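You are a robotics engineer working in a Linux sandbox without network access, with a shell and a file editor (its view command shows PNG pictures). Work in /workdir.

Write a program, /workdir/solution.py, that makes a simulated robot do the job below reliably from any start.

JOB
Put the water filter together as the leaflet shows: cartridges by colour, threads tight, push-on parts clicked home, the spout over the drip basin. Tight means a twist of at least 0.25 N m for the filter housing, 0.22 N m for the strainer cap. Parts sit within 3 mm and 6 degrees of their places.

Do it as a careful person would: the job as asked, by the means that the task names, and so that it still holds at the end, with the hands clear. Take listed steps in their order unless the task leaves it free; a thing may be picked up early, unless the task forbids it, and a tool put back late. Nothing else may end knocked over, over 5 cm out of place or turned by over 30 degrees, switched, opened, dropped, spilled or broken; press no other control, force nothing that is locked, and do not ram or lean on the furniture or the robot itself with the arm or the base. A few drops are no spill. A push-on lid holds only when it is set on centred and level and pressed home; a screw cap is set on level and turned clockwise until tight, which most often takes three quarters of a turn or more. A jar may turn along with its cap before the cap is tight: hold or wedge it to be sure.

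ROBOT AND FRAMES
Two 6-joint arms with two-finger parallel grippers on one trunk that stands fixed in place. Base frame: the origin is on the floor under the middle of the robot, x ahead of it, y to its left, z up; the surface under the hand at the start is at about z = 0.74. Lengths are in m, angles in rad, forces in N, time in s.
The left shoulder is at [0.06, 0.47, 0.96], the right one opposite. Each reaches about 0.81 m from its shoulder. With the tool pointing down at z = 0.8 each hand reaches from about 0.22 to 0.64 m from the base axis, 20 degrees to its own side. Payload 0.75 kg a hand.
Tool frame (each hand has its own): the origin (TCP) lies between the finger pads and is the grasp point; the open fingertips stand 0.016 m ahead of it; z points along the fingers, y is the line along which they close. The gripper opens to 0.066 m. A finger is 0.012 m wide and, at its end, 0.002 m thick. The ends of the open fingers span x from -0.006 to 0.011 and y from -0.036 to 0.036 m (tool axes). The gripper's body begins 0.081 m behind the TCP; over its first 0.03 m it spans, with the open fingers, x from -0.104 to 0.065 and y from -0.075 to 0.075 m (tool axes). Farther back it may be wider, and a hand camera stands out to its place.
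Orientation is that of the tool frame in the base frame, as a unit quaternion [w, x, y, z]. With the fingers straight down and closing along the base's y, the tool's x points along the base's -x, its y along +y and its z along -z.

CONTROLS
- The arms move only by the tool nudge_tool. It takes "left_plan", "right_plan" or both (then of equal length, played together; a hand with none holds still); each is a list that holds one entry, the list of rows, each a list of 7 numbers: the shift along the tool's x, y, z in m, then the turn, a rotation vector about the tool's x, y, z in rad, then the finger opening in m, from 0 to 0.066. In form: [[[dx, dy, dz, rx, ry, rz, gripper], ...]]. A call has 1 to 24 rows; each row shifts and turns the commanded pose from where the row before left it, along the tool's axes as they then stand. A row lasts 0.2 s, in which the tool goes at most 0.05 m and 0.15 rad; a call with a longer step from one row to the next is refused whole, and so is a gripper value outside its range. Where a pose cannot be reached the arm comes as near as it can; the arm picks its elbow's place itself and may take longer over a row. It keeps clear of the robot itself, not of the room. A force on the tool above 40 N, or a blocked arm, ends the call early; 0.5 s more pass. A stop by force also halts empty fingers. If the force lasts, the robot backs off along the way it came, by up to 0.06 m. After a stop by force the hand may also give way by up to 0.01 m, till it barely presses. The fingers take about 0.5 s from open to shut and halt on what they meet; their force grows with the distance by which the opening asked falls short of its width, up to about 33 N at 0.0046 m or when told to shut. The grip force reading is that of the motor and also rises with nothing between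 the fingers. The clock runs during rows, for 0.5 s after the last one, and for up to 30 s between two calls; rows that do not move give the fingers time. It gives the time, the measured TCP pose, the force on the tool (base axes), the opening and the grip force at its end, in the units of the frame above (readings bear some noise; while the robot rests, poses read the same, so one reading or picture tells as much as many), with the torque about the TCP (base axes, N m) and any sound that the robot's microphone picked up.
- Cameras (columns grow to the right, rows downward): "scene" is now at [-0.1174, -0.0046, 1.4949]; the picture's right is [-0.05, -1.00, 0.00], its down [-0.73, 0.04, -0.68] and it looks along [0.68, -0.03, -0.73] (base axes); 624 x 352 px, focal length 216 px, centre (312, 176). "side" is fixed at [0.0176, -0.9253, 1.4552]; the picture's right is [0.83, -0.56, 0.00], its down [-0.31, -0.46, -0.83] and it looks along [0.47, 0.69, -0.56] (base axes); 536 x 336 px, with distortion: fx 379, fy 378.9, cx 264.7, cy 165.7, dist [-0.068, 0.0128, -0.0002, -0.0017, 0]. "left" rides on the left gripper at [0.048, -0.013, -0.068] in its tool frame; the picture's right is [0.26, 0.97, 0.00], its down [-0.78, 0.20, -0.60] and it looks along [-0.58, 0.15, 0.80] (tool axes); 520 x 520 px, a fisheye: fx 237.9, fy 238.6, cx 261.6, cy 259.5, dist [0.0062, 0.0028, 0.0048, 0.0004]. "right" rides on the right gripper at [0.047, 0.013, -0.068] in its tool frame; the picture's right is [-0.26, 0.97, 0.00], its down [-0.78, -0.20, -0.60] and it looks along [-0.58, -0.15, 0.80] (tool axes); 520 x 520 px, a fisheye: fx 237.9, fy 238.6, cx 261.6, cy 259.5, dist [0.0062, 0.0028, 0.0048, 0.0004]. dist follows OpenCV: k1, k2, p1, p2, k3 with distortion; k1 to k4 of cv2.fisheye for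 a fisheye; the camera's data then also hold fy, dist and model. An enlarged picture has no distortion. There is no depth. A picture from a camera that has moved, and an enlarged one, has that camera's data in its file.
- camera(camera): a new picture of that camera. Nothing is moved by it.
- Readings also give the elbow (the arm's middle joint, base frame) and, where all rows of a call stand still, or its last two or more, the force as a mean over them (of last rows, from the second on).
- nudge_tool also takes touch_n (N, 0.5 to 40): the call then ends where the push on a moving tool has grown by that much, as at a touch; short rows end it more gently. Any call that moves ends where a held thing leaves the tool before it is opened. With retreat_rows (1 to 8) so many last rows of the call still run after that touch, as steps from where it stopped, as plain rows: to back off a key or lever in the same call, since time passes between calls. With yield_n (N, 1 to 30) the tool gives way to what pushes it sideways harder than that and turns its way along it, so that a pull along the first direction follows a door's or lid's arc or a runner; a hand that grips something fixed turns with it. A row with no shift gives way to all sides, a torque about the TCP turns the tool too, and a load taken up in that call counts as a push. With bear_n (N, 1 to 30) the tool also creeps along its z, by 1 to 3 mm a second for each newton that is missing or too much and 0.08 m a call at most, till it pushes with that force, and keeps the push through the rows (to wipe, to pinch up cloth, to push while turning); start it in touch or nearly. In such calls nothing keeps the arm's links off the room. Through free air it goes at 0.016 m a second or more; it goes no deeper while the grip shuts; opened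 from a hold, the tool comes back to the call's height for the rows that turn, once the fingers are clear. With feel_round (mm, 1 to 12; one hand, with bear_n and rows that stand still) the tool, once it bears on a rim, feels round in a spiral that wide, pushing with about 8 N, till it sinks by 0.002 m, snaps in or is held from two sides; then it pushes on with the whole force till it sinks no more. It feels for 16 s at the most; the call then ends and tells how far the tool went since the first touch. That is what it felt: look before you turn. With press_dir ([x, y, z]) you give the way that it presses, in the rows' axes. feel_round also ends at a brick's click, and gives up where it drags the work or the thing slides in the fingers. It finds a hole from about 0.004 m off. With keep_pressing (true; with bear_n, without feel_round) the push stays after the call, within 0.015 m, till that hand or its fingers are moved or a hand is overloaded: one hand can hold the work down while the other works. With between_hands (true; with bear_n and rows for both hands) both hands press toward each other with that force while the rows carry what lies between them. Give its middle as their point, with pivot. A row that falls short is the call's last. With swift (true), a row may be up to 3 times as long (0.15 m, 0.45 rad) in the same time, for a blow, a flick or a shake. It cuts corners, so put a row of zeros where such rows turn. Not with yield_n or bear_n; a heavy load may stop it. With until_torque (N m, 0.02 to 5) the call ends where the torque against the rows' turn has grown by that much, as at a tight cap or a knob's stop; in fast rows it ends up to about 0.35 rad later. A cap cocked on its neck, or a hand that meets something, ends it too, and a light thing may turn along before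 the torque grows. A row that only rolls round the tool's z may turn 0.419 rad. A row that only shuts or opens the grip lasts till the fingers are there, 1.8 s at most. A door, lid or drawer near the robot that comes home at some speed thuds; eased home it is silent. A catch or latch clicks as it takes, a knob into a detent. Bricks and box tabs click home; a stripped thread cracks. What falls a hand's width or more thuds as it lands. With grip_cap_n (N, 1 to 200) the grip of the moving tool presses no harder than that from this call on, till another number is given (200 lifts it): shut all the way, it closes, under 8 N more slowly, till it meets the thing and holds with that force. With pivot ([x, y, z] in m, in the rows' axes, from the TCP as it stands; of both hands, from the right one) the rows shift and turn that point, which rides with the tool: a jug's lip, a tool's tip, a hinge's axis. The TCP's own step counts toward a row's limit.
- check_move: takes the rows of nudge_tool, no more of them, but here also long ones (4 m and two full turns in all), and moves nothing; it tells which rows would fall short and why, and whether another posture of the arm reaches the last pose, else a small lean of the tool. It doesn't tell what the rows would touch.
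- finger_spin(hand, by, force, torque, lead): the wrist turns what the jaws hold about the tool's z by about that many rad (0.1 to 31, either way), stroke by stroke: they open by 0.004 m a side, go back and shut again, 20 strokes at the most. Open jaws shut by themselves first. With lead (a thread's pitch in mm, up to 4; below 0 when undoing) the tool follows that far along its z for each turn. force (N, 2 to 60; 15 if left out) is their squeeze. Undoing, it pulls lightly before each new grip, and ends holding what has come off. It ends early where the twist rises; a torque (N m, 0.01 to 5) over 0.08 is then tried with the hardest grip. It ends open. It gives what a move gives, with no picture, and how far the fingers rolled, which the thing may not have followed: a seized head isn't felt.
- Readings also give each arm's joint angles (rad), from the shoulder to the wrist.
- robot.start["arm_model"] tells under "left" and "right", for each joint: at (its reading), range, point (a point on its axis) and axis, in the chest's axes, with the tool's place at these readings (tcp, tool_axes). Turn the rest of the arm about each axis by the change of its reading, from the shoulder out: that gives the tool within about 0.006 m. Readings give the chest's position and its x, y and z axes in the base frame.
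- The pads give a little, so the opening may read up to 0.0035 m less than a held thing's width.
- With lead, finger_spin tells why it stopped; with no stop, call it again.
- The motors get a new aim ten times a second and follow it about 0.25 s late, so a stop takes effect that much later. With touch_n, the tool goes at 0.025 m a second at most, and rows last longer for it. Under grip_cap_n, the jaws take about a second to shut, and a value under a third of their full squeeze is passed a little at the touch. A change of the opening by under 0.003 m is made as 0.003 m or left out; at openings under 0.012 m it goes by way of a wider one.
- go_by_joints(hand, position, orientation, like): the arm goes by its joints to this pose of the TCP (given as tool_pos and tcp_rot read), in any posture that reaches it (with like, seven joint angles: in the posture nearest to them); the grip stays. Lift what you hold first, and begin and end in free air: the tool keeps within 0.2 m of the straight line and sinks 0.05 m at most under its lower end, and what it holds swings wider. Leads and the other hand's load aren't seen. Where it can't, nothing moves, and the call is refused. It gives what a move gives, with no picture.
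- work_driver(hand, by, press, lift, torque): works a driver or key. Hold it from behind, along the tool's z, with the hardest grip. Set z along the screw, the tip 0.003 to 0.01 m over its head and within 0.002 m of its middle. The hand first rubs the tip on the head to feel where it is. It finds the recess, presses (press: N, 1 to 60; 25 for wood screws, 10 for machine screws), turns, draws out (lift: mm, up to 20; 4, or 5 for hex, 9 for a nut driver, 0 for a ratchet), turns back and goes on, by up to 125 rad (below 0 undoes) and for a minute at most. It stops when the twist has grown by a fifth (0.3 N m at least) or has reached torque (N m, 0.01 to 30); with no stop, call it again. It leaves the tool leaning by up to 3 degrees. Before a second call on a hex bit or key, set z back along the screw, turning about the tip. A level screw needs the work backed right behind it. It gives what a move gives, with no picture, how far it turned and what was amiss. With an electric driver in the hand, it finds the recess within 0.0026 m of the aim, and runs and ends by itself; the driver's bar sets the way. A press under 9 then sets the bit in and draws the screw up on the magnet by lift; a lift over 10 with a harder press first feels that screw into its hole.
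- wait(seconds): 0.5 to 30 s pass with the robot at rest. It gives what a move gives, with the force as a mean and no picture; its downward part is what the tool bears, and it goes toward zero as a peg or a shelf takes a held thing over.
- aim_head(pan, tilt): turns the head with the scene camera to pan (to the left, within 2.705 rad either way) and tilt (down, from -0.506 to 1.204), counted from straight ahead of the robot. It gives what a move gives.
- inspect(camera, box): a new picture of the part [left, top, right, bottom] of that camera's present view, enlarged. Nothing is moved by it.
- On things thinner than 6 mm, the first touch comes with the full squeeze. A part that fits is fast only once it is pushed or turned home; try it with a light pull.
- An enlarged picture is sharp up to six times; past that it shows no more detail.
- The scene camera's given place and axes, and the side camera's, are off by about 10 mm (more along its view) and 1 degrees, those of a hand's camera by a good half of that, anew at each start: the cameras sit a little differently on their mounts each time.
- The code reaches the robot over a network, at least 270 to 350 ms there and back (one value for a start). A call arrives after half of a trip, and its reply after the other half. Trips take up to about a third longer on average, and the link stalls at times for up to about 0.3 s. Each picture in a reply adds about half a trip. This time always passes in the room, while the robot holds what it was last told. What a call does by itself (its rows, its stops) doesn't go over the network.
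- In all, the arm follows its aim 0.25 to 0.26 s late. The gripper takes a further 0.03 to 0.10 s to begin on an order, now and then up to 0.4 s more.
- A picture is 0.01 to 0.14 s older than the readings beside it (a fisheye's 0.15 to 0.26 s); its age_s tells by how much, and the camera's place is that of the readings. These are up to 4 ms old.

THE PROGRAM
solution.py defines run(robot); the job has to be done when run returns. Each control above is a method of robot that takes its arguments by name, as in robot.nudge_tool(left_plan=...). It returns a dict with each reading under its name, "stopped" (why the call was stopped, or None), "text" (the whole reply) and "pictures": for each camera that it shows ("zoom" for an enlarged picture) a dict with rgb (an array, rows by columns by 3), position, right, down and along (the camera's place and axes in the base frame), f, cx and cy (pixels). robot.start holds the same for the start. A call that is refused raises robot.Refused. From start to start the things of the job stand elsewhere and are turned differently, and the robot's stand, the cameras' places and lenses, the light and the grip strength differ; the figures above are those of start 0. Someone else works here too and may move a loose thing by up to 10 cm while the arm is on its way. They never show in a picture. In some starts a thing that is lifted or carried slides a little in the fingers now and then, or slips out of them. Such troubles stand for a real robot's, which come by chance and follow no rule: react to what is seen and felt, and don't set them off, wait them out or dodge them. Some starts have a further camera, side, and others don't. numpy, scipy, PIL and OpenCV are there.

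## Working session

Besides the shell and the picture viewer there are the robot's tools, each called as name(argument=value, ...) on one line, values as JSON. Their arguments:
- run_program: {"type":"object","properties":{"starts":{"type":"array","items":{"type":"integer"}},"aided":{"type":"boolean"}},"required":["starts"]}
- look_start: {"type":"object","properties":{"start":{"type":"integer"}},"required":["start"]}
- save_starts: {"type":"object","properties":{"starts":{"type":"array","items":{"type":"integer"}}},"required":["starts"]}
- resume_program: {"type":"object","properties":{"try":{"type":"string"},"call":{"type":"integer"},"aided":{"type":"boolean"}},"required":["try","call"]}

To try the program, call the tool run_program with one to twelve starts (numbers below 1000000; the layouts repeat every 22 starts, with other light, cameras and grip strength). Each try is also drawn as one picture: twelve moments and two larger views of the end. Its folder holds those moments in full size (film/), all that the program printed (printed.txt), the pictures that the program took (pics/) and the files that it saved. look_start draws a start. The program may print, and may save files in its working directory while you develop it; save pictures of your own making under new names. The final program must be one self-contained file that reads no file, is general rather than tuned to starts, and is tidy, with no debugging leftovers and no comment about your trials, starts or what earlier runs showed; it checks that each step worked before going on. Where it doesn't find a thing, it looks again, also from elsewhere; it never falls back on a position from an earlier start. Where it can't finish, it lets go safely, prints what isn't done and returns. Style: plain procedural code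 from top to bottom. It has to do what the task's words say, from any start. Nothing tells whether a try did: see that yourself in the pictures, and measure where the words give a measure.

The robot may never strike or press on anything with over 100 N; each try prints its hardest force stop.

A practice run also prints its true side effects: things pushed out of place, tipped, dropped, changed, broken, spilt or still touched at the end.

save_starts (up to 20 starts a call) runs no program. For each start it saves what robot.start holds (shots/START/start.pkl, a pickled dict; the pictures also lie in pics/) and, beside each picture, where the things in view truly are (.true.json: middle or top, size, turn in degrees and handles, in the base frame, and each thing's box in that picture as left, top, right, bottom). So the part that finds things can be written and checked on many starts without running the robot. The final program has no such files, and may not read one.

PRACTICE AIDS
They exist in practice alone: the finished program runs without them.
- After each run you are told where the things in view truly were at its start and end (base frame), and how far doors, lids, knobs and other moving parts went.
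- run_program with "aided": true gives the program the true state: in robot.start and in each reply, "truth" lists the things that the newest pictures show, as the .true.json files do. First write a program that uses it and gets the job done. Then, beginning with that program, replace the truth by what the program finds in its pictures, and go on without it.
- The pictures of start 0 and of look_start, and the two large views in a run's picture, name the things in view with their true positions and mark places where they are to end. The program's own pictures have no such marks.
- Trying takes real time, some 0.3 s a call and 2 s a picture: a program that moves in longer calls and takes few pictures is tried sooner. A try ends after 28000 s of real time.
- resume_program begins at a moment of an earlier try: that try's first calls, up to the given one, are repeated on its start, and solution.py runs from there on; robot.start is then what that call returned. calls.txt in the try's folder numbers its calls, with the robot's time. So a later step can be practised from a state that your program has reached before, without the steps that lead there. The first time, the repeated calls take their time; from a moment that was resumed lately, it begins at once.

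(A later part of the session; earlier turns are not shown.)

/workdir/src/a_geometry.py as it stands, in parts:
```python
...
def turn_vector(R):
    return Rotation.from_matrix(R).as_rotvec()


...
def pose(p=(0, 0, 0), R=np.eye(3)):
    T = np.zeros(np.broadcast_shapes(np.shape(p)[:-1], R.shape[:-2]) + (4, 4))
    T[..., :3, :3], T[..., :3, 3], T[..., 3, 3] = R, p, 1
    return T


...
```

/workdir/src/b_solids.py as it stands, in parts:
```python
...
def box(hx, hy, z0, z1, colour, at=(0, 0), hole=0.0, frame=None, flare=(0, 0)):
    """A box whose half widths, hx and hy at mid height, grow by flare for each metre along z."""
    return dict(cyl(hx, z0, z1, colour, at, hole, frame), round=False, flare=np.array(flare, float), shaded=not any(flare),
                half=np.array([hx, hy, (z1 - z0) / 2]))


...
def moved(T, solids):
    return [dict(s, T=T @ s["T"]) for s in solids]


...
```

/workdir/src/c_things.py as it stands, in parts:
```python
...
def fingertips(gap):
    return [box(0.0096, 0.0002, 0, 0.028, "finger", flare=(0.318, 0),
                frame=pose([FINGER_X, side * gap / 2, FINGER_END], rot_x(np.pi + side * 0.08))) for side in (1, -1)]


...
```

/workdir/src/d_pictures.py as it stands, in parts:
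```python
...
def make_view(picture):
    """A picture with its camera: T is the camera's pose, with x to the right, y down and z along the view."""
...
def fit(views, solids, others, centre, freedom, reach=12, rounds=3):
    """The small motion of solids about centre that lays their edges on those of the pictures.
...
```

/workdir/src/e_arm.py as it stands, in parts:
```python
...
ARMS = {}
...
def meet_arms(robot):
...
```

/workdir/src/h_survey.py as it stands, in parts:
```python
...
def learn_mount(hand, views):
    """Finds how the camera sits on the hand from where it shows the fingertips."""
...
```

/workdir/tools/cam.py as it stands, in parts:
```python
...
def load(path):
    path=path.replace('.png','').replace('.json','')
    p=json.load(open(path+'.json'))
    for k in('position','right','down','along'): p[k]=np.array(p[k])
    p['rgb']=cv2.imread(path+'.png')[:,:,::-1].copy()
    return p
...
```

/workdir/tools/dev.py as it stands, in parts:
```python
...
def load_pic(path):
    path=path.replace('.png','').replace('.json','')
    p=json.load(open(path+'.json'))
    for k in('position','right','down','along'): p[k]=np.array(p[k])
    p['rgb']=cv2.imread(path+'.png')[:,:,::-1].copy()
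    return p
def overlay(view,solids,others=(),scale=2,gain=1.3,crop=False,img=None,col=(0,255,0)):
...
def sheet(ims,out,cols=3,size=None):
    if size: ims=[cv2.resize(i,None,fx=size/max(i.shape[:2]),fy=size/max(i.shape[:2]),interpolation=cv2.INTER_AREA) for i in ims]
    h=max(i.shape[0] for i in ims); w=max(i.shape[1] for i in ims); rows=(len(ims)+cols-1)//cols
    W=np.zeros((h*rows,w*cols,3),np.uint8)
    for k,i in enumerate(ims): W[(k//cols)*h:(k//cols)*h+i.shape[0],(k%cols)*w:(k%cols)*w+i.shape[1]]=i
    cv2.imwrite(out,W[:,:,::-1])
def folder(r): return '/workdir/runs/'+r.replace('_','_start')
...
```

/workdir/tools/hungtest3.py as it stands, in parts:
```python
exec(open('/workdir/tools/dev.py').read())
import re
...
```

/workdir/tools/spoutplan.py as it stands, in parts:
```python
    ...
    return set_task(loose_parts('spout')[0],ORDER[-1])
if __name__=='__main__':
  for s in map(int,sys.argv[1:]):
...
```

View /workdir/view/a.png

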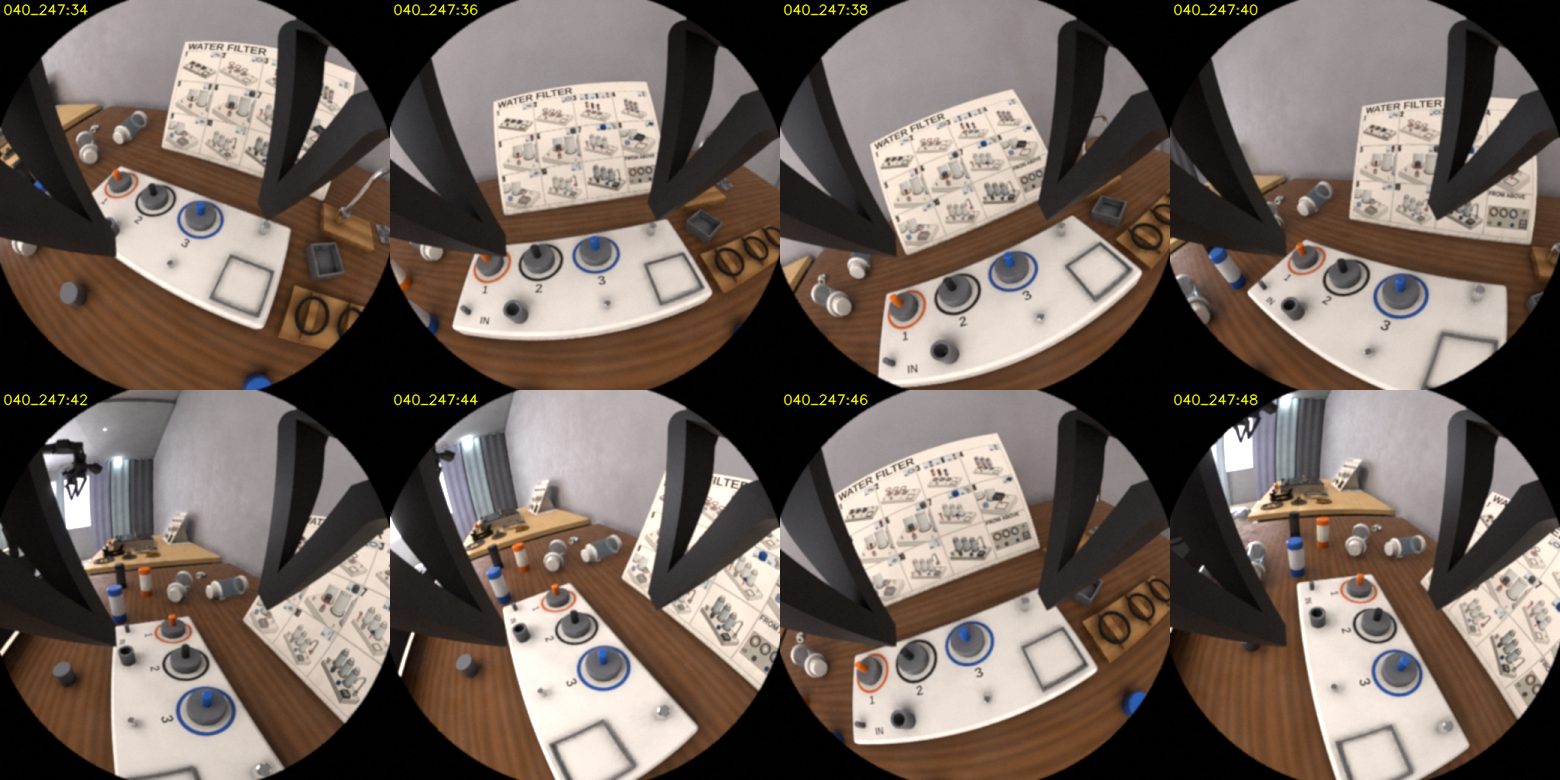

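```bash
cd /workdir && cat src/d_pictures.py; cat tools/dev.py; cat tools/picmap.py; cat runs/040_start247/pics/035_right.json 2>/dev/null || ls runs/040_start247/pics | sed -n 50,60p
```

```text
# ---------------------------------------------------------------- pictures


def make_view(picture):
    """A picture with its camera: T is the camera's pose, with x to the right, y down and z along the view."""
    axes = np.stack([picture["right"], picture["down"], picture["along"]], 1)
    view = dict(T=pose(picture["position"], Rotation.from_matrix(axes).as_matrix()),
                f=np.array([picture["f"], picture.get("fy", picture["f"])]),
                c=np.array([picture["cx"], picture["cy"]]) - 0.5,
                fisheye=picture["dist"] if picture.get("model") == "fisheye" else None,
                image=cv2.GaussianBlur(np.float32(picture["rgb"]), (0, 0), 0.7))
    view["usable"] = np.zeros(view["image"].shape[:2], np.uint8)
    view["usable"][2:-2, 2:-2] = 1
    if view["fisheye"] is not None:
        rows, columns = np.indices(view["usable"].shape)
        view["usable"][np.hypot(columns - view["c"][0], rows - view["c"][1]) > 1.12 * view["f"][0]] = 0
    return view


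def project(view, points):
    p = apply(inv(view["T"]), points)
    if view["fisheye"] is None:
        return p[..., :2] / np.maximum(p[..., 2:], 1e-4) * view["f"] + view["c"]
    r = np.maximum(np.linalg.norm(p[..., :2], axis=-1, keepdims=True), 1e-9)
    theta = np.arctan2(r, p[..., 2:])
    bent = theta * np.polyval([*view["fisheye"][::-1], 1], np.minimum(theta, 1.3) ** 2)
    return p[..., :2] / r * bent * view["f"] + view["c"]


def sample(image, pixels, how=cv2.INTER_LINEAR):
    """The image at an (n, m, 2) array of pixels; zero outside of it."""
    pixels = np.float32(np.clip(pixels, -50, 5000))
    return np.concatenate([cv2.remap(image, part, None, how) for part in np.array_split(pixels, len(pixels) // 30000 + 1)])


def in_view(view, points):
    return sample(view["usable"], project(view, points)[:, None], cv2.INTER_NEAREST)[:, 0] > 0


def shade(solids, eye, rays):
    """The colour that rays are expected to meet (nan where unknown), with the distance and the solid."""
    depth, index, level = cast(solids, eye, rays)
    table = np.array([COLOURS["unknown" if s["colour"] in MIRRORS else s["colour"]] for s in solids] + [COLOURS["unknown"]], float)
    return table[index] * (0.75 + 0.25 * level[:, None]), depth, index


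def visible_edges(view, solids, others):
    """The edges of solids that a view should show, each with the colour step expected across it (nan where it may be any)."""
    eye = view["T"][:3, 3]
    points, tangents, lengths, owner = outline(solids, eye)
    keep = np.flatnonzero(in_view(view, points))
    rays, distance = unit(points[keep] - eye), np.linalg.norm(points[keep] - eye, axis=1)
    across = np.cross(rays, tangents[keep])
    weight = np.clip(np.linalg.norm(across, axis=1) * lengths[keep] / distance * view["f"][0] / 4, 0, 1.5)
    across = unit(across)
    sides = [shade(solids + others, eye, unit(rays + k * across / view["f"][0])) for k in (-0.8, 0.8)]
    own = [(index == owner[keep]) & (abs(depth - distance) < 0.003 + 0.4 * np.array([s["half"][0] for s in solids])[owner[keep]])
           for _, depth, index in sides]
    covered = np.minimum(sides[0][1], sides[1][1]) < distance - 0.012
    step = np.log(sides[1][0]) - np.log(sides[0][0])
    colours = np.array([s["colour"] for s in solids + others] + ["unknown"])[[sides[0][2], sides[1][2]]]
    faint = (colours == "white").all(0) & (np.linalg.norm(step, axis=1) < 0.2) & (distance < 0.2)
    step[faint] = np.nan
    good = (own[0] | own[1]) & ~covered & ~(np.linalg.norm(step, axis=1) < 0.2) & ~np.isin(colours, MIRRORS).all(0)
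    keep, across = keep[good], across[good]
    pixels = project(view, points[keep])
    tangent = unit(project(view, points[keep] + 1e-4 * tangents[keep]) - pixels)
    normal = tangent[:, ::-1] * [1, -1]
    normal *= np.sign(np.sum(normal * (project(view, points[keep] + 1e-4 * across) - pixels), 1))[:, None]
    return dict(id=keep, points=points[keep], pixels=pixels, normal=normal, step=step[good], weight=weight[good],
                count=weight[good] @ np.where(faint[good], 0.55, 1))


def edge_profiles(view, edges, reach):
    """How much the picture looks like each edge, at half-pixel steps along its normal."""
    offsets = np.arange(-2 * reach - 3, 2 * reach + 4) / 2
    pixels = edges["pixels"][:, None] + offsets[None, :, None] * edges["normal"][:, None]
    colours = sample(view["image"], pixels)
    usable = sample(view["usable"], pixels, cv2.INTER_NEAREST)
    slope = (colours[:, 4:] - colours[:, :-4]) / (colours.mean(1, keepdims=True) + 15)
    expected = np.nan_to_num(unit(edges["step"]))
    size = np.linalg.norm(slope, axis=2)
    along = np.maximum(np.einsum("nkc,nc->nk", slope, expected), 0)
    strength = np.where(np.isnan(edges["step"][:, :1]), 0.6 * size, along ** 3 / (size ** 2 + 1e-9))
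    peak = np.zeros_like(strength)
    middle = strength[:, 1:-1]
    peak[:, 1:-1] = (middle >= strength[:, 2:]) & (middle > strength[:, :-2])
    bend = np.minimum(strength[:, 2:] + strength[:, :-2] - 2 * middle, -1e-9)
    where = offsets[3:-3] + np.clip((strength[:, :-2] - strength[:, 2:]) / bend / 4, -0.25, 0.25)
    score = peak[:, 1:-1] * middle ** 2 / (middle ** 2 + 0.12 ** 2) * usable[:, 1:-5] * usable[:, 5:-1]
    best = np.argsort(-score, 1)[:, :5]
    return np.take_along_axis(where, best, 1), np.take_along_axis(score, best, 1)


def settle_edges(J, where, score, weight, u, prior_at, blurs):
    """Moves the parameters u till the edges lie on peaks of their profiles; returns u and the support."""
    for blur in blurs:
        pull = score * np.exp(-0.5 * ((where - (J @ u)[:, None]) / blur) ** 2)
        total = pull.sum(1) + 1e-9
        w = weight * total / (total + 0.25) / (2 * blur ** 2 + 2)
        u = np.linalg.solve(J.T @ (J * w[:, None]) + np.eye(len(u)), J.T @ (w * (pull * where).sum(1) / total) + prior_at)
    found = (score * np.exp(-0.5 * (where - (J @ u)[:, None]) ** 2)).max(1)
    return u, weight @ found - 0.5 * (u - prior_at) @ (u - prior_at), J.T @ (J * w[:, None])


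def fit(views, solids, others, centre, freedom, reach=12, rounds=3):
    """The small motion of solids about centre that lays their edges on those of the pictures.

    The rows of freedom are the motions allowed (shift, then turn), each one standard deviation long.
    Returns the motion, the share of the expected edges that was found, their number and the information gained.
    """
    freedom = np.asarray(freedom, float)
    total = np.zeros(len(freedom))
    draws = np.random.default_rng(0).normal(size=(24, len(freedom)))
    for stage in range(rounds):
        motion = twist(total @ freedom, centre)
        rows, count = [], 0.0
        for view in views:
            edges = visible_edges(view, moved(motion, solids), others)
            if len(edges["id"]) > 3:
                back = apply(inv(motion), edges["points"])
                J = np.stack([np.sum((project(view, apply(twist((total + 0.01 * e) @ freedom, centre), back))
                                      - edges["pixels"]) * edges["normal"], 1) / 0.01 for e in np.eye(len(freedom))], 1)
                rows.append((J, *edge_profiles(view, edges, max(4, reach // 2 ** stage)), edges["weight"]))
                count += edges["count"]
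        if not rows:
            return np.eye(4), 0.0, 0.0, None
        J, where, score, weight = [np.concatenate(column) for column in zip(*rows)]
        wide = max(4, reach // 2 ** stage) / 2
        starts = [(0 * total, np.geomspace(wide, 0.8, 12)), (0 * total, np.geomspace(1.5, 0.8, 6))]
        if stage == 0:
            scale = min(1.0, wide / (np.sqrt(np.mean(np.sum(J * J, 1))) + 1e-9))
            starts += [(scale * d, np.geomspace(max(wide / 3, 1), 0.8, 8)) for d in draws]
        u, support, information = max((settle_edges(J, where, score, weight, u, -total, blurs) for u, blurs in starts),
                                      key=lambda result: result[1])
        total = total + u
        share = (support + 0.5 * total @ total) / count
    return twist(total @ freedom, centre), share, count, information


def free_motions(shift, angle):
    return np.diag([shift] * 3 + [angle] * 3)


import glob,pickle,sys,os,json
_src=''.join(open(f).read()+'\n' for f in sorted(glob.glob('/workdir/src/*.py')))
exec(compile(_src,'built','exec'),globals())
np.set_printoptions(precision=4,suppress=True,linewidth=200)
def load_pic(path):
    path=path.replace('.png','').replace('.json','')
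    p=json.load(open(path+'.json'))
    for k in('position','right','down','along'): p[k]=np.array(p[k])
    p['rgb']=cv2.imread(path+'.png')[:,:,::-1].copy()
    return p
def overlay(view,solids,others=(),scale=2,gain=1.3,crop=False,img=None,col=(0,255,0)):
    im=cv2.resize(np.uint8(np.clip(view['image']*gain,0,255)),None,fx=scale,fy=scale,interpolation=cv2.INTER_CUBIC) if img is None else img
    e=visible_edges(view,solids,list(others))
    for p,s in zip(e['pixels'],e['step']):
        q=(p+0.5)*scale-0.5
        cv2.circle(im,(int(round(q[0]*16)),int(round(q[1]*16))),12,col if not np.isnan(s[0]) else (255,0,255),-1,cv2.LINE_AA,4)
    if crop and len(e['pixels']):
        lo=np.maximum((e['pixels'].min(0)-15)*scale,0).astype(int); hi=((e['pixels'].max(0)+15)*scale).astype(int)
        im=im[lo[1]:hi[1],lo[0]:hi[0]]
    return im
def sheet(ims,out,cols=3,size=None):
    if size: ims=[cv2.resize(i,None,fx=size/max(i.shape[:2]),fy=size/max(i.shape[:2]),interpolation=cv2.INTER_AREA) for i in ims]
    h=max(i.shape[0] for i in ims); w=max(i.shape[1] for i in ims); rows=(len(ims)+cols-1)//cols
    W=np.zeros((h*rows,w*cols,3),np.uint8)
    for k,i in enumerate(ims): W[(k//cols)*h:(k//cols)*h+i.shape[0],(k%cols)*w:(k%cols)*w+i.shape[1]]=i
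    cv2.imwrite(out,W[:,:,::-1])
def folder(r): return '/workdir/runs/'+r.replace('_','_start')
_FC={}
def load_fits(r):
    if r not in _FC:
        _FC.clear(); _FC[r]=[]; f=open(folder(r)+'/fits.pkl','rb')
        while True:
            try: _FC[r].append(pickle.load(f))
            except Exception: break
    return _FC[r]
def load_fit(r,k):
    F=dict(load_fits(r)[k]); F['views']=[dict(make_view(load_pic(pic_of(r,v['tag'].split('_')[0]))),**v) for v in F['views']]; return F
def load_ck(r,n):
    arms,room,_,heard=pickle.load(open(folder(r)+'/ck_%d.pkl'%n,'rb')); ARMS.update(arms); ROOM.update(room); HEARD.update(heard)
sys.path.insert(0,'/workdir/tools'); from picmap import pic_of
def survey_view(r,first):
    """the mosaic of a survey whose first tile is this call; needs ROOM['scene_error']"""
    return classify(mosaic([scene_view(load_pic(pic_of(r,first+k))) for k in range(6)]))
import glob,functools,os
@functools.cache
def _picmap(r):
    d='/workdir/runs/'+r.replace('_','_start')
    calls=[int(l.split()[0]) for l in open(d+'/calls.txt') if l.split()[-1] in('camera','inspect')]
    files=sorted([f for f in glob.glob(d+'/pics/*.png') if not os.path.basename(f).startswith('000_')],key=lambda f:int(os.path.basename(f).split('_')[0]))
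    return dict(zip(calls[::-1],files[::-1]))
def pic_of(r,n): return _picmap(r)[int(n)]
053_right.png
056_right.json
056_right.png
058_right.json
058_right.png
061_right.json
061_right.png
063_right.json
063_right.png
066_right.json
066_right.png
```

```bash
cd /workdir && sed -n 1,175p src/e_arm.py; grep -n "def fingertips" -A32 src/c_things.py
```

```text
# ---------------------------------------------------------------- the arms' geometry

SIDE = dict(left=-1, right=1)
UPPER_ARM, FOREARM, HAND_LENGTH = np.array([0.05955, 0, 0.3]), 0.3, 0.1998
ARMS = {}


def shoulder(hand):
    return np.array([0.06, -0.47 * SIDE[hand], 0.96])


def chain(hand, angles):
    """For joint angles (any stack of six): the tool's pose, a point on each joint's axis and these axes."""
    a = np.moveaxis(np.asarray(angles), -1, 0)
    waist = rot_z(a[0])
    fore = waist @ rot_y(a[1] + a[2])
    rolled = fore @ rot_z(a[3])
    R = rolled @ rot_y(a[4]) @ rot_z(a[5])
    elbow = shoulder(hand) + waist @ rot_y(a[1]) @ UPPER_ARM
    wrist = elbow + FOREARM * fore[..., 2]
    root = 0 * elbow + shoulder(hand)
    axes = [waist[..., 2], waist[..., 1], waist[..., 1], fore[..., 2], rolled[..., 1], R[..., 2]]
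    return pose(wrist + HAND_LENGTH * R[..., 2], R), np.stack([root, root, elbow] + 3 * [wrist], -2), np.stack(axes, -2)


def solve_chain(hand, T):
    """The joint angles, elbow up and wrist bent down, for tool poses; nan where out of reach."""
    w = T[..., :3, 3] - HAND_LENGTH * T[..., :3, 2] - shoulder(hand)
    upper, crook = np.linalg.norm(UPPER_ARM), np.arctan2(UPPER_ARM[0], UPPER_ARM[2])
    cosine = (np.sum(w * w, -1) - upper ** 2 - FOREARM ** 2) / (2 * upper * FOREARM)
    bend = np.arccos(np.where(abs(cosine) <= 1, cosine, np.nan))
    raised = np.arctan2(np.hypot(w[..., 0], w[..., 1]), w[..., 2]) - crook
    raised = raised - np.arctan2(FOREARM * np.sin(bend), upper + FOREARM * np.cos(bend))
    M = np.swapaxes(rot_z(heading(w)) @ rot_y(raised + bend + crook), -1, -2) @ T[..., :3, :3]
    return np.stack([heading(w), raised, bend + crook, heading(M[..., 2]), np.arccos(np.clip(M[..., 2, 2], -1, 1)),
                     np.arctan2(M[..., 2, 1], -M[..., 2, 0])], -1)


def jacobian(hand, angles, point):
    """How each joint shifts a point of the tool and turns the tool."""
    _, points, axes = chain(hand, angles)
    return np.hstack([np.cross(axes, point - points), axes]).T


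def loads(hand, angles):
    """The torque of the arm's own weight about each joint."""
    T, points, axes = chain(hand, angles)
    masses = [(1, 8, 0.35 * points[..., 1, :] + 0.65 * points[..., 2, :]), (2, 8, (points[..., 2, :] + points[..., 3, :]) / 2),
              (5, 7, T[..., :3, 3] + T[..., :3, :3] @ [-0.012, 0, -0.105])]
    return sum(weight * np.cross(axes, centre[..., None, :] - points)[..., 2] * -(np.arange(6) <= last).astype(float)
               for last, weight, centre in masses)


# An arm's faults: six joint offsets, six sags under load, the shift of its stand and the turn of its camera.
FAULT_USUAL = np.concatenate([np.zeros(6), [0, 0, 0, -0.01, -0.015, 0], np.zeros(6)])
FAULT_SPREAD = np.concatenate([[0.04, 0.02, 0.02, 0.05, 0.05, 0.05], [1e-6, 0.001, 0.002, 0.01, 0.01, 0.01], [0.02] * 3, [0.008] * 3])


def true_pose(hand, angles, faults=None):
    """Where the tool really is when the joints read these angles."""
    faults = ARMS[hand]["faults"] if faults is None else faults
    return shifted(chain(hand, angles + faults[:6] + faults[6:12] * loads(hand, angles))[0], faults[12:15])


def angles_for(hand, T):
    """What the joints have to read for the tool to be really at T."""
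    faults = ARMS[hand]["faults"]
    angles = solve_chain(hand, shifted(T, -faults[12:15]))
    return angles - faults[:6] - faults[6:12] * loads(hand, angles - faults[:6])


def tool(hand):
    return true_pose(hand, ARMS[hand]["angles"])


def mount(hand, faults=None):
    """The camera's pose in the tool's frame. Its turn is reckoned about the fingertips, whose place in the picture is known."""
    faults = ARMS[hand]["faults"] if faults is None else faults
    return turned_about(np.array([FINGER_X, 0, FINGER_END]), turn(faults[15:])) @ ARMS[hand]["mount"]


def learn_faults(hand):
    """Fits the arm's faults to all places from which its camera has seen the base."""
    arm = ARMS[hand]
    angles, cameras, weights = [np.array(column) for column in zip(*arm["sightings"])]

    def misfit(u):
        faults = FAULT_USUAL + u * FAULT_SPREAD
        off = cameras @ inv(true_pose(hand, angles, faults) @ mount(hand, faults))
        shift = np.einsum("nij,nj->ni", off[:, :3], cameras[:, :, 3]) - cameras[:, :3, 3]
        return np.append(np.einsum("nij,nj->ni", weights, np.hstack([shift, turn_vector(off[:, :3, :3])])), u)

    best = least_squares(misfit, (arm["faults"] - FAULT_USUAL) / FAULT_SPREAD, loss="soft_l1", f_scale=2)
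    arm["faults"] = FAULT_USUAL + best.x * FAULT_SPREAD


# ---------------------------------------------------------------- moving the arms

DROOP = np.array([0, 0.0027, 0.0023, 0, 0.008, 0])
PLAY = np.array([0.0045, 0.0065, 0.005, 0.001, 0.001, 0.002])
PLAY_PER_LOAD = np.array([0, 0.0008, 0, 0, 0, 0])
SOFTNESS = np.array([0.015, 0.0038, 0.0038, 0.018, 0.014, 0.02])
HEARD = dict(clicks=0, clock=0.0)


def quaternion_pose(p, q):
    return pose(p, Rotation.from_quat(np.roll(q, -1)).as_matrix())


def note_readings(reply):
    HEARD["clock"] = reply["clock"]
    HEARD["clicks"] += any(word in str(reply.get("heard")) for word in ("snap", "click"))
    for hand, arm in ARMS.items():
        arm["read"] = quaternion_pose(reply[hand + "_tool_pos"], reply[hand + "_tcp_rot"])
        told = np.delete(reply[hand + "_joint angles"], 2) * [SIDE[hand], 1, 1, SIDE[hand], 1, SIDE[hand]]
        arm["angles"] = told + joint_step(hand, told, arm["read"])
        arm["gap"] = reply[hand + "_finger_gap"]
        arm["wrench"] = np.append(reply.get(hand + "_mean force", reply[hand + "_ft_force"]), reply[hand + "_torque"])


def joint_step(hand, angles, T):
    """The small change of the angles that brings the chain's tool to T."""
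    now = chain(hand, angles)[0]
    scale = np.array([1, 1, 1, 0.15, 0.15, 0.15])
    J = jacobian(hand, angles, now[:3, 3]) * scale[:, None]
    return np.linalg.solve(J.T @ J + 1e-4 * np.eye(6), J.T @ (difference(T, now) * scale))


def meet_arms(robot):
    for hand in SIDE:
        ARMS[hand] = dict(faults=FAULT_USUAL, sightings=[], way=np.zeros(6), bias=np.zeros(6), opening=WIDE_OPEN, holds=None, slipped=False)
    note_readings(robot.start)
    for hand, arm in ARMS.items():
        arm["aim"] = arm["angles"].copy()
        arm["lens"] = make_view(robot.start["pictures"][hand])
        arm["told_mount"] = arm["mount"] = inv(arm["read"]) @ arm["lens"]["T"]


def lag(hand, angles, way):
    """How far the joints come to rest from their aim: they droop, and friction holds them back on their way."""
    load = loads(hand, angles)
    return DROOP * load - way * (PLAY + PLAY_PER_LOAD * abs(load))


def send(robot, hand, aims, **options):
    """Commands the joint angles aims, one row for each (more where the step is too long), and notes the readings."""
    arm, rows = ARMS[hand], []
    before = chain(hand, arm["aim"])[0]
    for T in chain(hand, np.array(aims))[0]:
        step = inv(before) @ T
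        turned = turn_vector(step[:3, :3])
        count = int(max(np.linalg.norm(step[:3, 3]) / 0.048, np.linalg.norm(turned) / 0.145)) + 1
        rows += [[*(turn(-turned * k / count) @ step[:3, 3] / count), *(turned / count), arm["opening"]] for k in range(count)]
        before = T
    for first in range(0, len(rows), 24):
        reply = robot.nudge_tool(**{hand + "_plan": [np.array(rows[first:first + 24]).tolist()]}, **options)
        note_readings(reply)
        if reply["stopped"]:
            break
    arm["aim"] = np.array(aims[-1])
    if reply["stopped"] or "out of reach" in reply["text"]:
        settle_aim(robot, hand, arm["angles"] - lag(hand, arm["angles"], 0))
    arm["slipped"] |= "left the tool" in str(reply["stopped"])
    return reply


def follow(robot, hand, path, rest=1, free=True, **options):
    """Takes the joints through the angles of path, one row for each, with their lag allowed for.

    A move that ends in free air tells how much the lag differs from what was expected.
    """
    arm, aims = ARMS[hand], []
    path, turning_point = [angles for angles in path if not np.isnan(angles).any()] or [arm["angles"]], arm["angles"]
    for angles in path:
        going = abs(angles - turning_point) > 0.002
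84:def fingertips(gap):
85-    return [box(0.0096, 0.0002, 0, 0.028, "finger", flare=(0.318, 0),
86-                frame=pose([FINGER_X, side * gap / 2, FINGER_END], rot_x(np.pi + side * 0.08))) for side in (1, -1)]
87-
88-
89-def fingers(gap):
90-    """What the fingers hide from the hand's camera."""
91-    return fingertips(gap) + [box(0.022, 0.0105, 0.018, 0.09, "unknown", flare=(0.32, 0.24),
92-                                  frame=pose([FINGER_X, side * gap / 2, FINGER_END], rot_x(np.pi + side * 0.27)))
93-                              for side in (1, -1)]
94-
95-
96-def hand_balls(gap):
97-    """Balls (x, y, z, radius) that stand for the hand in the tool's frame: the fingers first, then the rest."""
98-    finger = [(0.0145, 0.004, 0.0015), (0.009, 0.005, 0.0025), (0.002, 0.006, 0.0037), (-0.007, 0.007, 0.0052),
99-              (-0.018, 0.009, 0.007), (-0.031, 0.011, 0.01), (-0.046, 0.012, 0.014), (-0.064, 0.012, 0.015)]
100-    balls = [(FINGER_X + a * x, b * (gap / 2 + r), z, r) for z, x, r in finger for a in (-1, 1) for b in (-1, 1)]
101-    balls += [(x, y, -0.09, 0.016) for x in (-0.01, 0.01) for y in (-0.062, -0.03, 0, 0.03, 0.062)]
102-    balls += [(0.053, y, -0.081, 0.013) for y in (-0.013, 0.013)] + [(-0.08, y, -0.117, 0.026) for y in (-0.01, 0.01)]
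103-    balls += [(-0.045, 0, -0.11, 0.025), (0, 0, -0.125, 0.04), (0, 0, -0.165, 0.036), (0, 0, -0.2, 0.04)]
104-    return np.array(balls)
105-
106-
107-def grip_lines(kind):
108-    """Where a part can be gripped: middle, closing direction, width, how far along the fingers, and what that grip is good for."""
109-    x, y, z = np.eye(3)
110-    if kind == "ring":
111-        return [(0 * z, y, 0.058, 0.0135, MOUNTING)] + [(side * 0.0267 * y, y, 0.004, 0.0135, MOVING) for side in (1, -1)]
112-    if kind == "housing":
113-        return ([(0.0565 * z, y, 0.038, 0.008, MOUNTING), (0.0595 * z, y, 0.038, 0.011, TURNING)]
114-                + [(h * z, y, 0.055, 0.003, MOVING) for h in (0.022, 0, -0.035)])
115-    if kind == "gauze":
116-        return [(0.011 * z, y, 0.016, 0.0115, MOUNTING)]
```

save_starts(starts=[247,244])

```text
shots/247: start.pkl, pics/000_scene.true.json, pics/000_right.true.json, pics/000_left.true.json, pics/000_side.true.json
shots/244: start.pkl, pics/000_scene.true.json, pics/000_right.true.json, pics/000_left.true.json, pics/000_side.true.json
```

```bash
cd /workdir && grep -n "def look" -A14 src/e_arm.py; cat runs/040_start247/pics/053_right.json; ls shots | tr '\n' ' '; sed -n '/^def mount_part/,$p' /dev/null; grep -n "^def swivel" -B2 -A62 src/j_mounting.py
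```

```text
311:def look(robot, hand):
312-    return hand_view(hand, robot.camera(camera=hand)["pictures"][hand])
313-
314-
315:def look_closely(robot, hand, points):
316-    """An enlarged picture from a hand's camera that shows these points."""
317-    pixels = project(dict(ARMS[hand]["lens"], T=tool(hand) @ mount(hand)), points)
318-    low, high = pixels.min(0), pixels.max(0)
319-    half = np.clip((high - low).max() / 2 + 12, 105, 150)
320-    middle = np.clip((low + high) / 2, half + 1, 519 - half)
321-    reply = robot.inspect(camera=hand, box=np.append(middle - half, middle + half).tolist())
322-    return hand_view(hand, reply["pictures"]["zoom"])
323-
324-
{"position": [0.5062, -0.1228, 0.9857], "right": [-0.9684, 0.245, -0.0455], "down": [0.0534, 0.3819, 0.9227], "along": [0.2435, 0.8911, -0.383], "f": 237.9, "cx": 261.6, "cy": 259.5, "fy": 238.6, "dist": [0.0062, 0.0028, 0.0048, 0.0004], "model": "fisheye", "age_s": 0.233}0 1 10 11 110 12 13 14 15 16 17 18 19 2 20 21 22 2200 22000 220000 2201 23 24 244 247 25 26 27 28 29 3 30 31 32 33 34 35 36 37 38 39 4 44 45 48 5 6 66 7 8 88 9 265-
266-
267:def swivel(robot, part):
268-    """Turns a seated spout or elbow till it points the way that the leaflet shows."""
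269-    for attempt in range(10):
270-        angle = turn_left(part)
271-        plan = widest_swing(part, angle) if abs(angle) > (2.3 + 0.3 * attempt) * DEG else None
272-        if plan is None:
273-            break
274-        hand, width, swing = plan
275-        grip = inv(ROOM["base"] @ swing[0]) @ levelled(part["T"])
276-        swing = reach_for(robot, hand, swing[0]) @ swing
277-        if part["kind"] == "spout":
278-            views = [look(robot, hand)]
279-            see_turn(hand, as_if_exact(views, see_base(hand, views)), part, np.pi)
280-        off = angle - turn_left(part)
281-        if abs(off) > 7 * DEG:
282-            continue
283-        approach(robot, hand, turned_about(seat_of(part)[:3, 3], rot_z(off)) @ swing[0], width)
284-        set_opening(robot, hand, 0, grip_cap_n=SWIVEL_SQUEEZE)
285-        ARMS[hand].update(holds=part, grip=grip, width=width, slipped=False)
286-        if still_held(robot, hand):
287-            follow(robot, hand, angles_for(hand, swing[1:]), rest=2, free=False)
288-        if not still_held(robot, hand):
289-            back_off(robot, hand)
290-            return False
291-        let_go(robot, hand)
292-        if not seated(robot, hand, part):
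293-            return False
294-    return abs(turn_left(part)) < 5 * DEG
295-
296-
297-def pressing_pose(part):
298-    """The hand, the tool's pose in the base's frame and its point with which a part is best pressed: on its top or the spout's collar."""
299-    top = 0.032 if part["kind"] == "spout" else surface_points(part["kind"])[:, 2].max()
300-    tools, points = touching(apply(part["T"], top * UP))
301-    width = 0.01 if part["kind"] == "spout" else -0.012
302-    solids = surroundings(part) + shape_of(part)[6:] * (part["kind"] == "spout")
303-    cost = np.array([tool_costs(hand, tools, width, solids, 0.01) + 4 * angles_for(hand, tools)[:, 3] ** 2 for hand in SIDE])
304-    side, k = np.unravel_index(np.nanargmin(cost), cost.shape)
305-    return (list(SIDE)[side], inv(ROOM["base"]) @ tools[k], points[k]) if np.isfinite(cost[side, k]) else None
306-
307-
308-def press_home(robot, part):
309-    """Presses a seated part, harder each time, till it is heard to click."""
310-    plan = pressing_pose(part)
311-    if plan is None or clicked(part):
312-        return clicked(part)
313-    hand, at, point = plan
314-    at = reach_for(robot, hand, at) @ at
315-    if part["kind"] == "spout":
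316-        approach(robot, hand, shifted(at, 0.003 * UP), 0.01)
317-        set_opening(robot, hand, 0, grip_cap_n=200)
318-    else:
319-        ARMS[hand]["opening"] = 0
320-        slide(robot, hand, shifted(at, 0.012 * UP))
321-        trim(robot, hand, shifted(at, 0.005 * UP), point, (0.0015, 0.002, 3 * DEG))
322-        glide(robot, hand, (at - tool(hand))[2, 3] * UP - 0.003 * UP)
323-    for force in PRESS_FORCES:
324-        push(robot, hand, point, force)
325-        if clicked(part):
326-            break
327-    if part["kind"] == "spout":
328-        set_opening(robot, hand, opening_for(0.01))
329-    else:
```

```bash
cd /workdir && cat > tools/mounttest.py <<'E'
exec(open('/workdir/tools/dev.py').read())
import multiprocessing as mp
class R: pass
def setup(start):
    r=R(); r.start=pickle.load(open('/workdir/shots/%d/start.pkl'%start,'rb')); meet_arms(r)
def hand_pics(r,hand):
    fs=sorted([f for f in glob.glob(folder(r)+'/pics/*_%s.png'%hand) if not os.path.basename(f).startswith('000_')],key=lambda f:int(os.path.basename(f).split('_')[0]))
    return fs[:8]
def one(job):
    r,hand=job
    setup(247)
    views=[make_view(load_pic(f)) for f in hand_pics(r,hand)]
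    if len(views)<8: return None
    ARMS[hand]['gap']=0.066
    s=learn_mount(hand,views)
    d=(ARMS[hand]['mount']-ARMS[hand]['told_mount'])[:3,3]*1000
    return r,hand,s,d,np.mean([v['image'].mean() for v in views])
if __name__=='__main__':
    for s in (247,244,0,5,39):
        setup(s); print(s,[ARMS[h]['told_mount'][:3,3] for h in ARMS],[turn_vector(ARMS[h]['told_mount'][:3,:3]) for h in ARMS])
    rs=[os.path.basename(d).replace('start','') for p in sys.argv[1:] for d in sorted(glob.glob('/workdir/runs/%s_start*'%p))]
    with mp.Pool(3) as P:
        for x in P.imap(one,[(r,h) for r in rs for h in ('left','right')]):
            if x: print('%s %-5s share %.2f'%x[:3],x[3].round(1),'%.0f'%x[4])
E
nproc; time python3 tools/mounttest.py 040 035 034
```

```text
2
247 [array([ 0.0478, -0.0132, -0.0672]), array([ 0.0468,  0.0135, -0.0684])] [array([-0.5457, -0.4171,  1.2633]), array([-0.4498, -0.5813,  1.758 ])]
244 [array([ 0.0477, -0.0121, -0.0675]), array([ 0.0479,  0.0118, -0.068 ])] [array([-0.5406, -0.4183,  1.2641]), array([-0.4464, -0.5846,  1.7581])]
0 [array([ 0.0471, -0.0123, -0.0676]), array([ 0.0485,  0.0119, -0.068 ])] [array([-0.546 , -0.4176,  1.2635]), array([-0.4491, -0.5793,  1.7592])]
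5 [array([ 0.0482, -0.0133, -0.067 ]), array([ 0.0468,  0.0133, -0.0678])] [array([-0.5446, -0.4198,  1.2623]), array([-0.4489, -0.5825,  1.7594])]
39 [array([ 0.047 , -0.0122, -0.0677]), array([ 0.0484,  0.0124, -0.0684])] [array([-0.5434, -0.4209,  1.2632]), array([-0.4492, -0.582 ,  1.7594])]
040_240 left  share 0.55 [-6.3  3.8  3.5] 86
040_240 right share 0.71 [ 0.7 -4.6 -2.6] 83
040_241 left  share 0.69 [ 1.2 -1.1 -9.5] 75
040_241 right share 0.64 [1.8 0.  5.2] 79
040_242 left  share 0.68 [-0.5  3.2 -3.4] 77
040_242 right share 0.65 [  6.7  -2.5 -12.1] 67
040_243 left  share 0.66 [ 6.3 -5.8 -8.1] 81
040_243 right share 0.66 [  8.9  -1.  -10.1] 78
040_244 left  share 0.68 [ 4.   4.8 -5.7] 74
040_244 right share 0.65 [ 2.5 -0.   9.1] 81
040_245 left  share 0.67 [-0.9  0.  -3.7] 78
040_245 right share 0.63 [ 1.1  2.  -2.5] 80
040_246 left  share 0.65 [-6.9  0.4  1.5] 75
040_246 right share 0.71 [-3.  -6.4 -0.9] 82
040_247 left  share 0.63 [0.2 5.8 0.3] 70
040_247 right share 0.39 [-8.3 -1.2  9.9] 78
040_248 left  share 0.56 [-1.2  3.5 -0.9] 67
040_248 right share 0.55 [-0.1 -6.6  8.6] 74
040_249 left  share 0.72 [ 1.9  4.6 -3.7] 67
040_249 right share 0.67 [ 5.9 -6.3 -2.6] 77
035_230 left  share 0.56 [-2.2 -2.   5.6] 78
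035_230 right share 0.66 [ 6.4 -2.2 -1.5] 85
035_231 left  share 0.62 [ 6.8 -0.2  0.9] 79
035_231 right share 0.62 [-1.9 -1.2 -3.8] 76
035_232 left  share 0.56 [-9.2  3.9  9.1] 73
035_232 right share 0.61 [ 0.3 -2.4 10.9] 76
035_233 left  share 0.68 [2.3 2.  1.1] 74
035_233 right share 0.64 [-4.9  1.4 -2.3] 77
035_234 left  share 0.65 [ 0.6  8.4 -1.9] 76
035_234 right share 0.66 [ 1.4 -2.1 -0.1] 71
035_235 left  share 0.67 [ 2.5  1.2 -3.6] 78
035_235 right share 0.60 [-4.3 -1.2  0.6] 79
035_236 left  share 0.65 [-5.2  2.  -4. ] 80
035_236 right share 0.68 [ 4.9 -3.8 -6.6] 80
035_237 left  share 0.65 [-5.3  0.1  8.4] 69
035_237 right share 0.58 [ 5.5  3.5 -0.8] 85
035_238 left  share 0.76 [  2.7   7.9 -11.4] 79
035_238 right share 0.58 [ 1.1  0.9 -3.7] 82
035_239 left  share 0.66 [-2.8 -2.4 -7.2] 77
035_239 right share 0.67 [-1.7 -3.3  2.8] 84
034_220 left  share 0.65 [1.9 1.  8.5] 76
034_220 right share 0.68 [-2.6 -9.9  2.2] 74
034_221 left  share 0.63 [-0.8 -1.1  4.6] 79
034_221 right share 0.69 [ 0.8 -6.5  8.9] 75
034_222 left  share 0.64 [-0.7  7.4 12.3] 64
034_222 right share 0.63 [5.7 0.2 6.7] 74
034_223 left  share 0.68 [ 3.   3.2 -6.9] 72
034_223 right share 0.59 [ 1.  -3.9  3.3] 92
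034_224 left  share 0.68 [ 4.6  1.3 -8.8] 76
034_224 right share 0.67 [ 5.9 -5.7 -6. ] 77
034_225 left  share 0.60 [-2.3 -4.7  4.2] 64
034_225 right share 0.66 [ 5.6  0.8 -5.8] 78
034_226 left  share 0.63 [-2.9 -0.4 -0.6] 90
034_226 right share 0.69 [ 2.8 -4.2 -1. ] 79
034_227 left  share 0.72 [-1.1  3.5 -4.1] 73
034_227 right share 0.63 [ -3.7 -10.2   4. ] 85
034_228 left  share 0.71 [ 1.5  1.7 -4. ] 91
034_228 right share 0.61 [ 1.5 -0.4 -2. ] 71
034_229 left  share 0.63 [-6.9 -0.7 11.5] 77
034_229 right share 0.71 [-0.  -6.   3.2] 94
real	0m38.183s
user	1m13.506s
sys	0m1.085s
```

```bash
cd /workdir && cat > /tmp/m2.py <<'E'
exec(open('/workdir/tools/mounttest.py').read().split("if __name__")[0])
ims=[]
for r,hand in (('040_247','right'),('040_248','right'),('040_246','right')):
    setup(247); views=[make_view(load_pic(f)) for f in hand_pics(r,hand)]; arm=ARMS[hand]; arm['gap']=0.066
    merged=dict(views[0],T=arm['told_mount'],image=np.mean([v['image'] for v in views],0))
    backdrop=[box(3,3,0.3,0.4,'white')]
    guesses=[pose(0.005*merged['T'][:3,:3]@s) for s in itertools.product((-3,-2,-1,0,1,2,3),(-3,-2,-1,0,1,2,3),(-3,-1,1,3))]
    fits=[(fit([merged],moved(T,fingertips(0.066)),backdrop,np.zeros(3),0.006*np.eye(6)[:3],20),T) for T in guesses]
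    fits.sort(key=lambda f:-f[0][1])
    seen=[]
    for (m,s,c,_),T in fits:
        p=(m@T)[:3,3]*1000
        if all(np.linalg.norm(p-q)>2 for q in seen): seen.append(p); print(r,'%.2f'%s,c.round(),p.round(1),(merged['T'][:3,:3].T@p).round(1))
        if len(seen)>3: break
    learn_mount(hand,views)
    im=overlay(dict(merged,T=arm['mount']),fingertips(0.066),backdrop,scale=3,gain=2)
    im=overlay(merged,moved(fits[0][0][0]@fits[0][1],fingertips(0.066)),backdrop,scale=3,img=im,col=(255,0,0))
    ims.append(im[450:1000,150:1500])
sheet(ims,'/workdir/view/a.png',1,1200)
E
python3 /tmp/m2.py
```

```text
040_247 0.52 158.0 [ 12.    5.9 -18.3] [  2.7   0.4 -22.5]
040_247 0.40 147.0 [ 10.6   7.1 -14.7] [  4.2  -0.9 -19. ]
040_247 0.39 146.0 [  8.3   1.2 -10. ] [ -0.9  -0.7 -13. ]
040_247 0.37 125.0 [-2.6 16.5 10.9] [16.6 -7.9  7.7]
040_248 0.55 129.0 [ 0.1  6.6 -8.7] [ 6.3  3.7 -8. ]
040_248 0.50 120.0 [-2.   8.2 -1.4] [ 8.5  0.7 -1.3]
040_248 0.48 142.0 [  3.2   9.5 -15.5] [  8.4   4.8 -15.7]
040_248 0.45 161.0 [  4.    4.3 -22.1] [  3.2   9.2 -20.7]
040_246 0.71 123.0 [3.  6.4 0.9] [ 5.4 -4.1 -2. ]
040_246 0.51 130.0 [-0.   3.5  7.7] [ 3.4 -5.3  5.7]
040_246 0.49 130.0 [0.9 4.4 5.6] [ 4.  -4.9  3.3]
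040_246 0.44 140.0 [ 7.2  3.6 -9.3] [  1.7  -0.8 -12.2]
```

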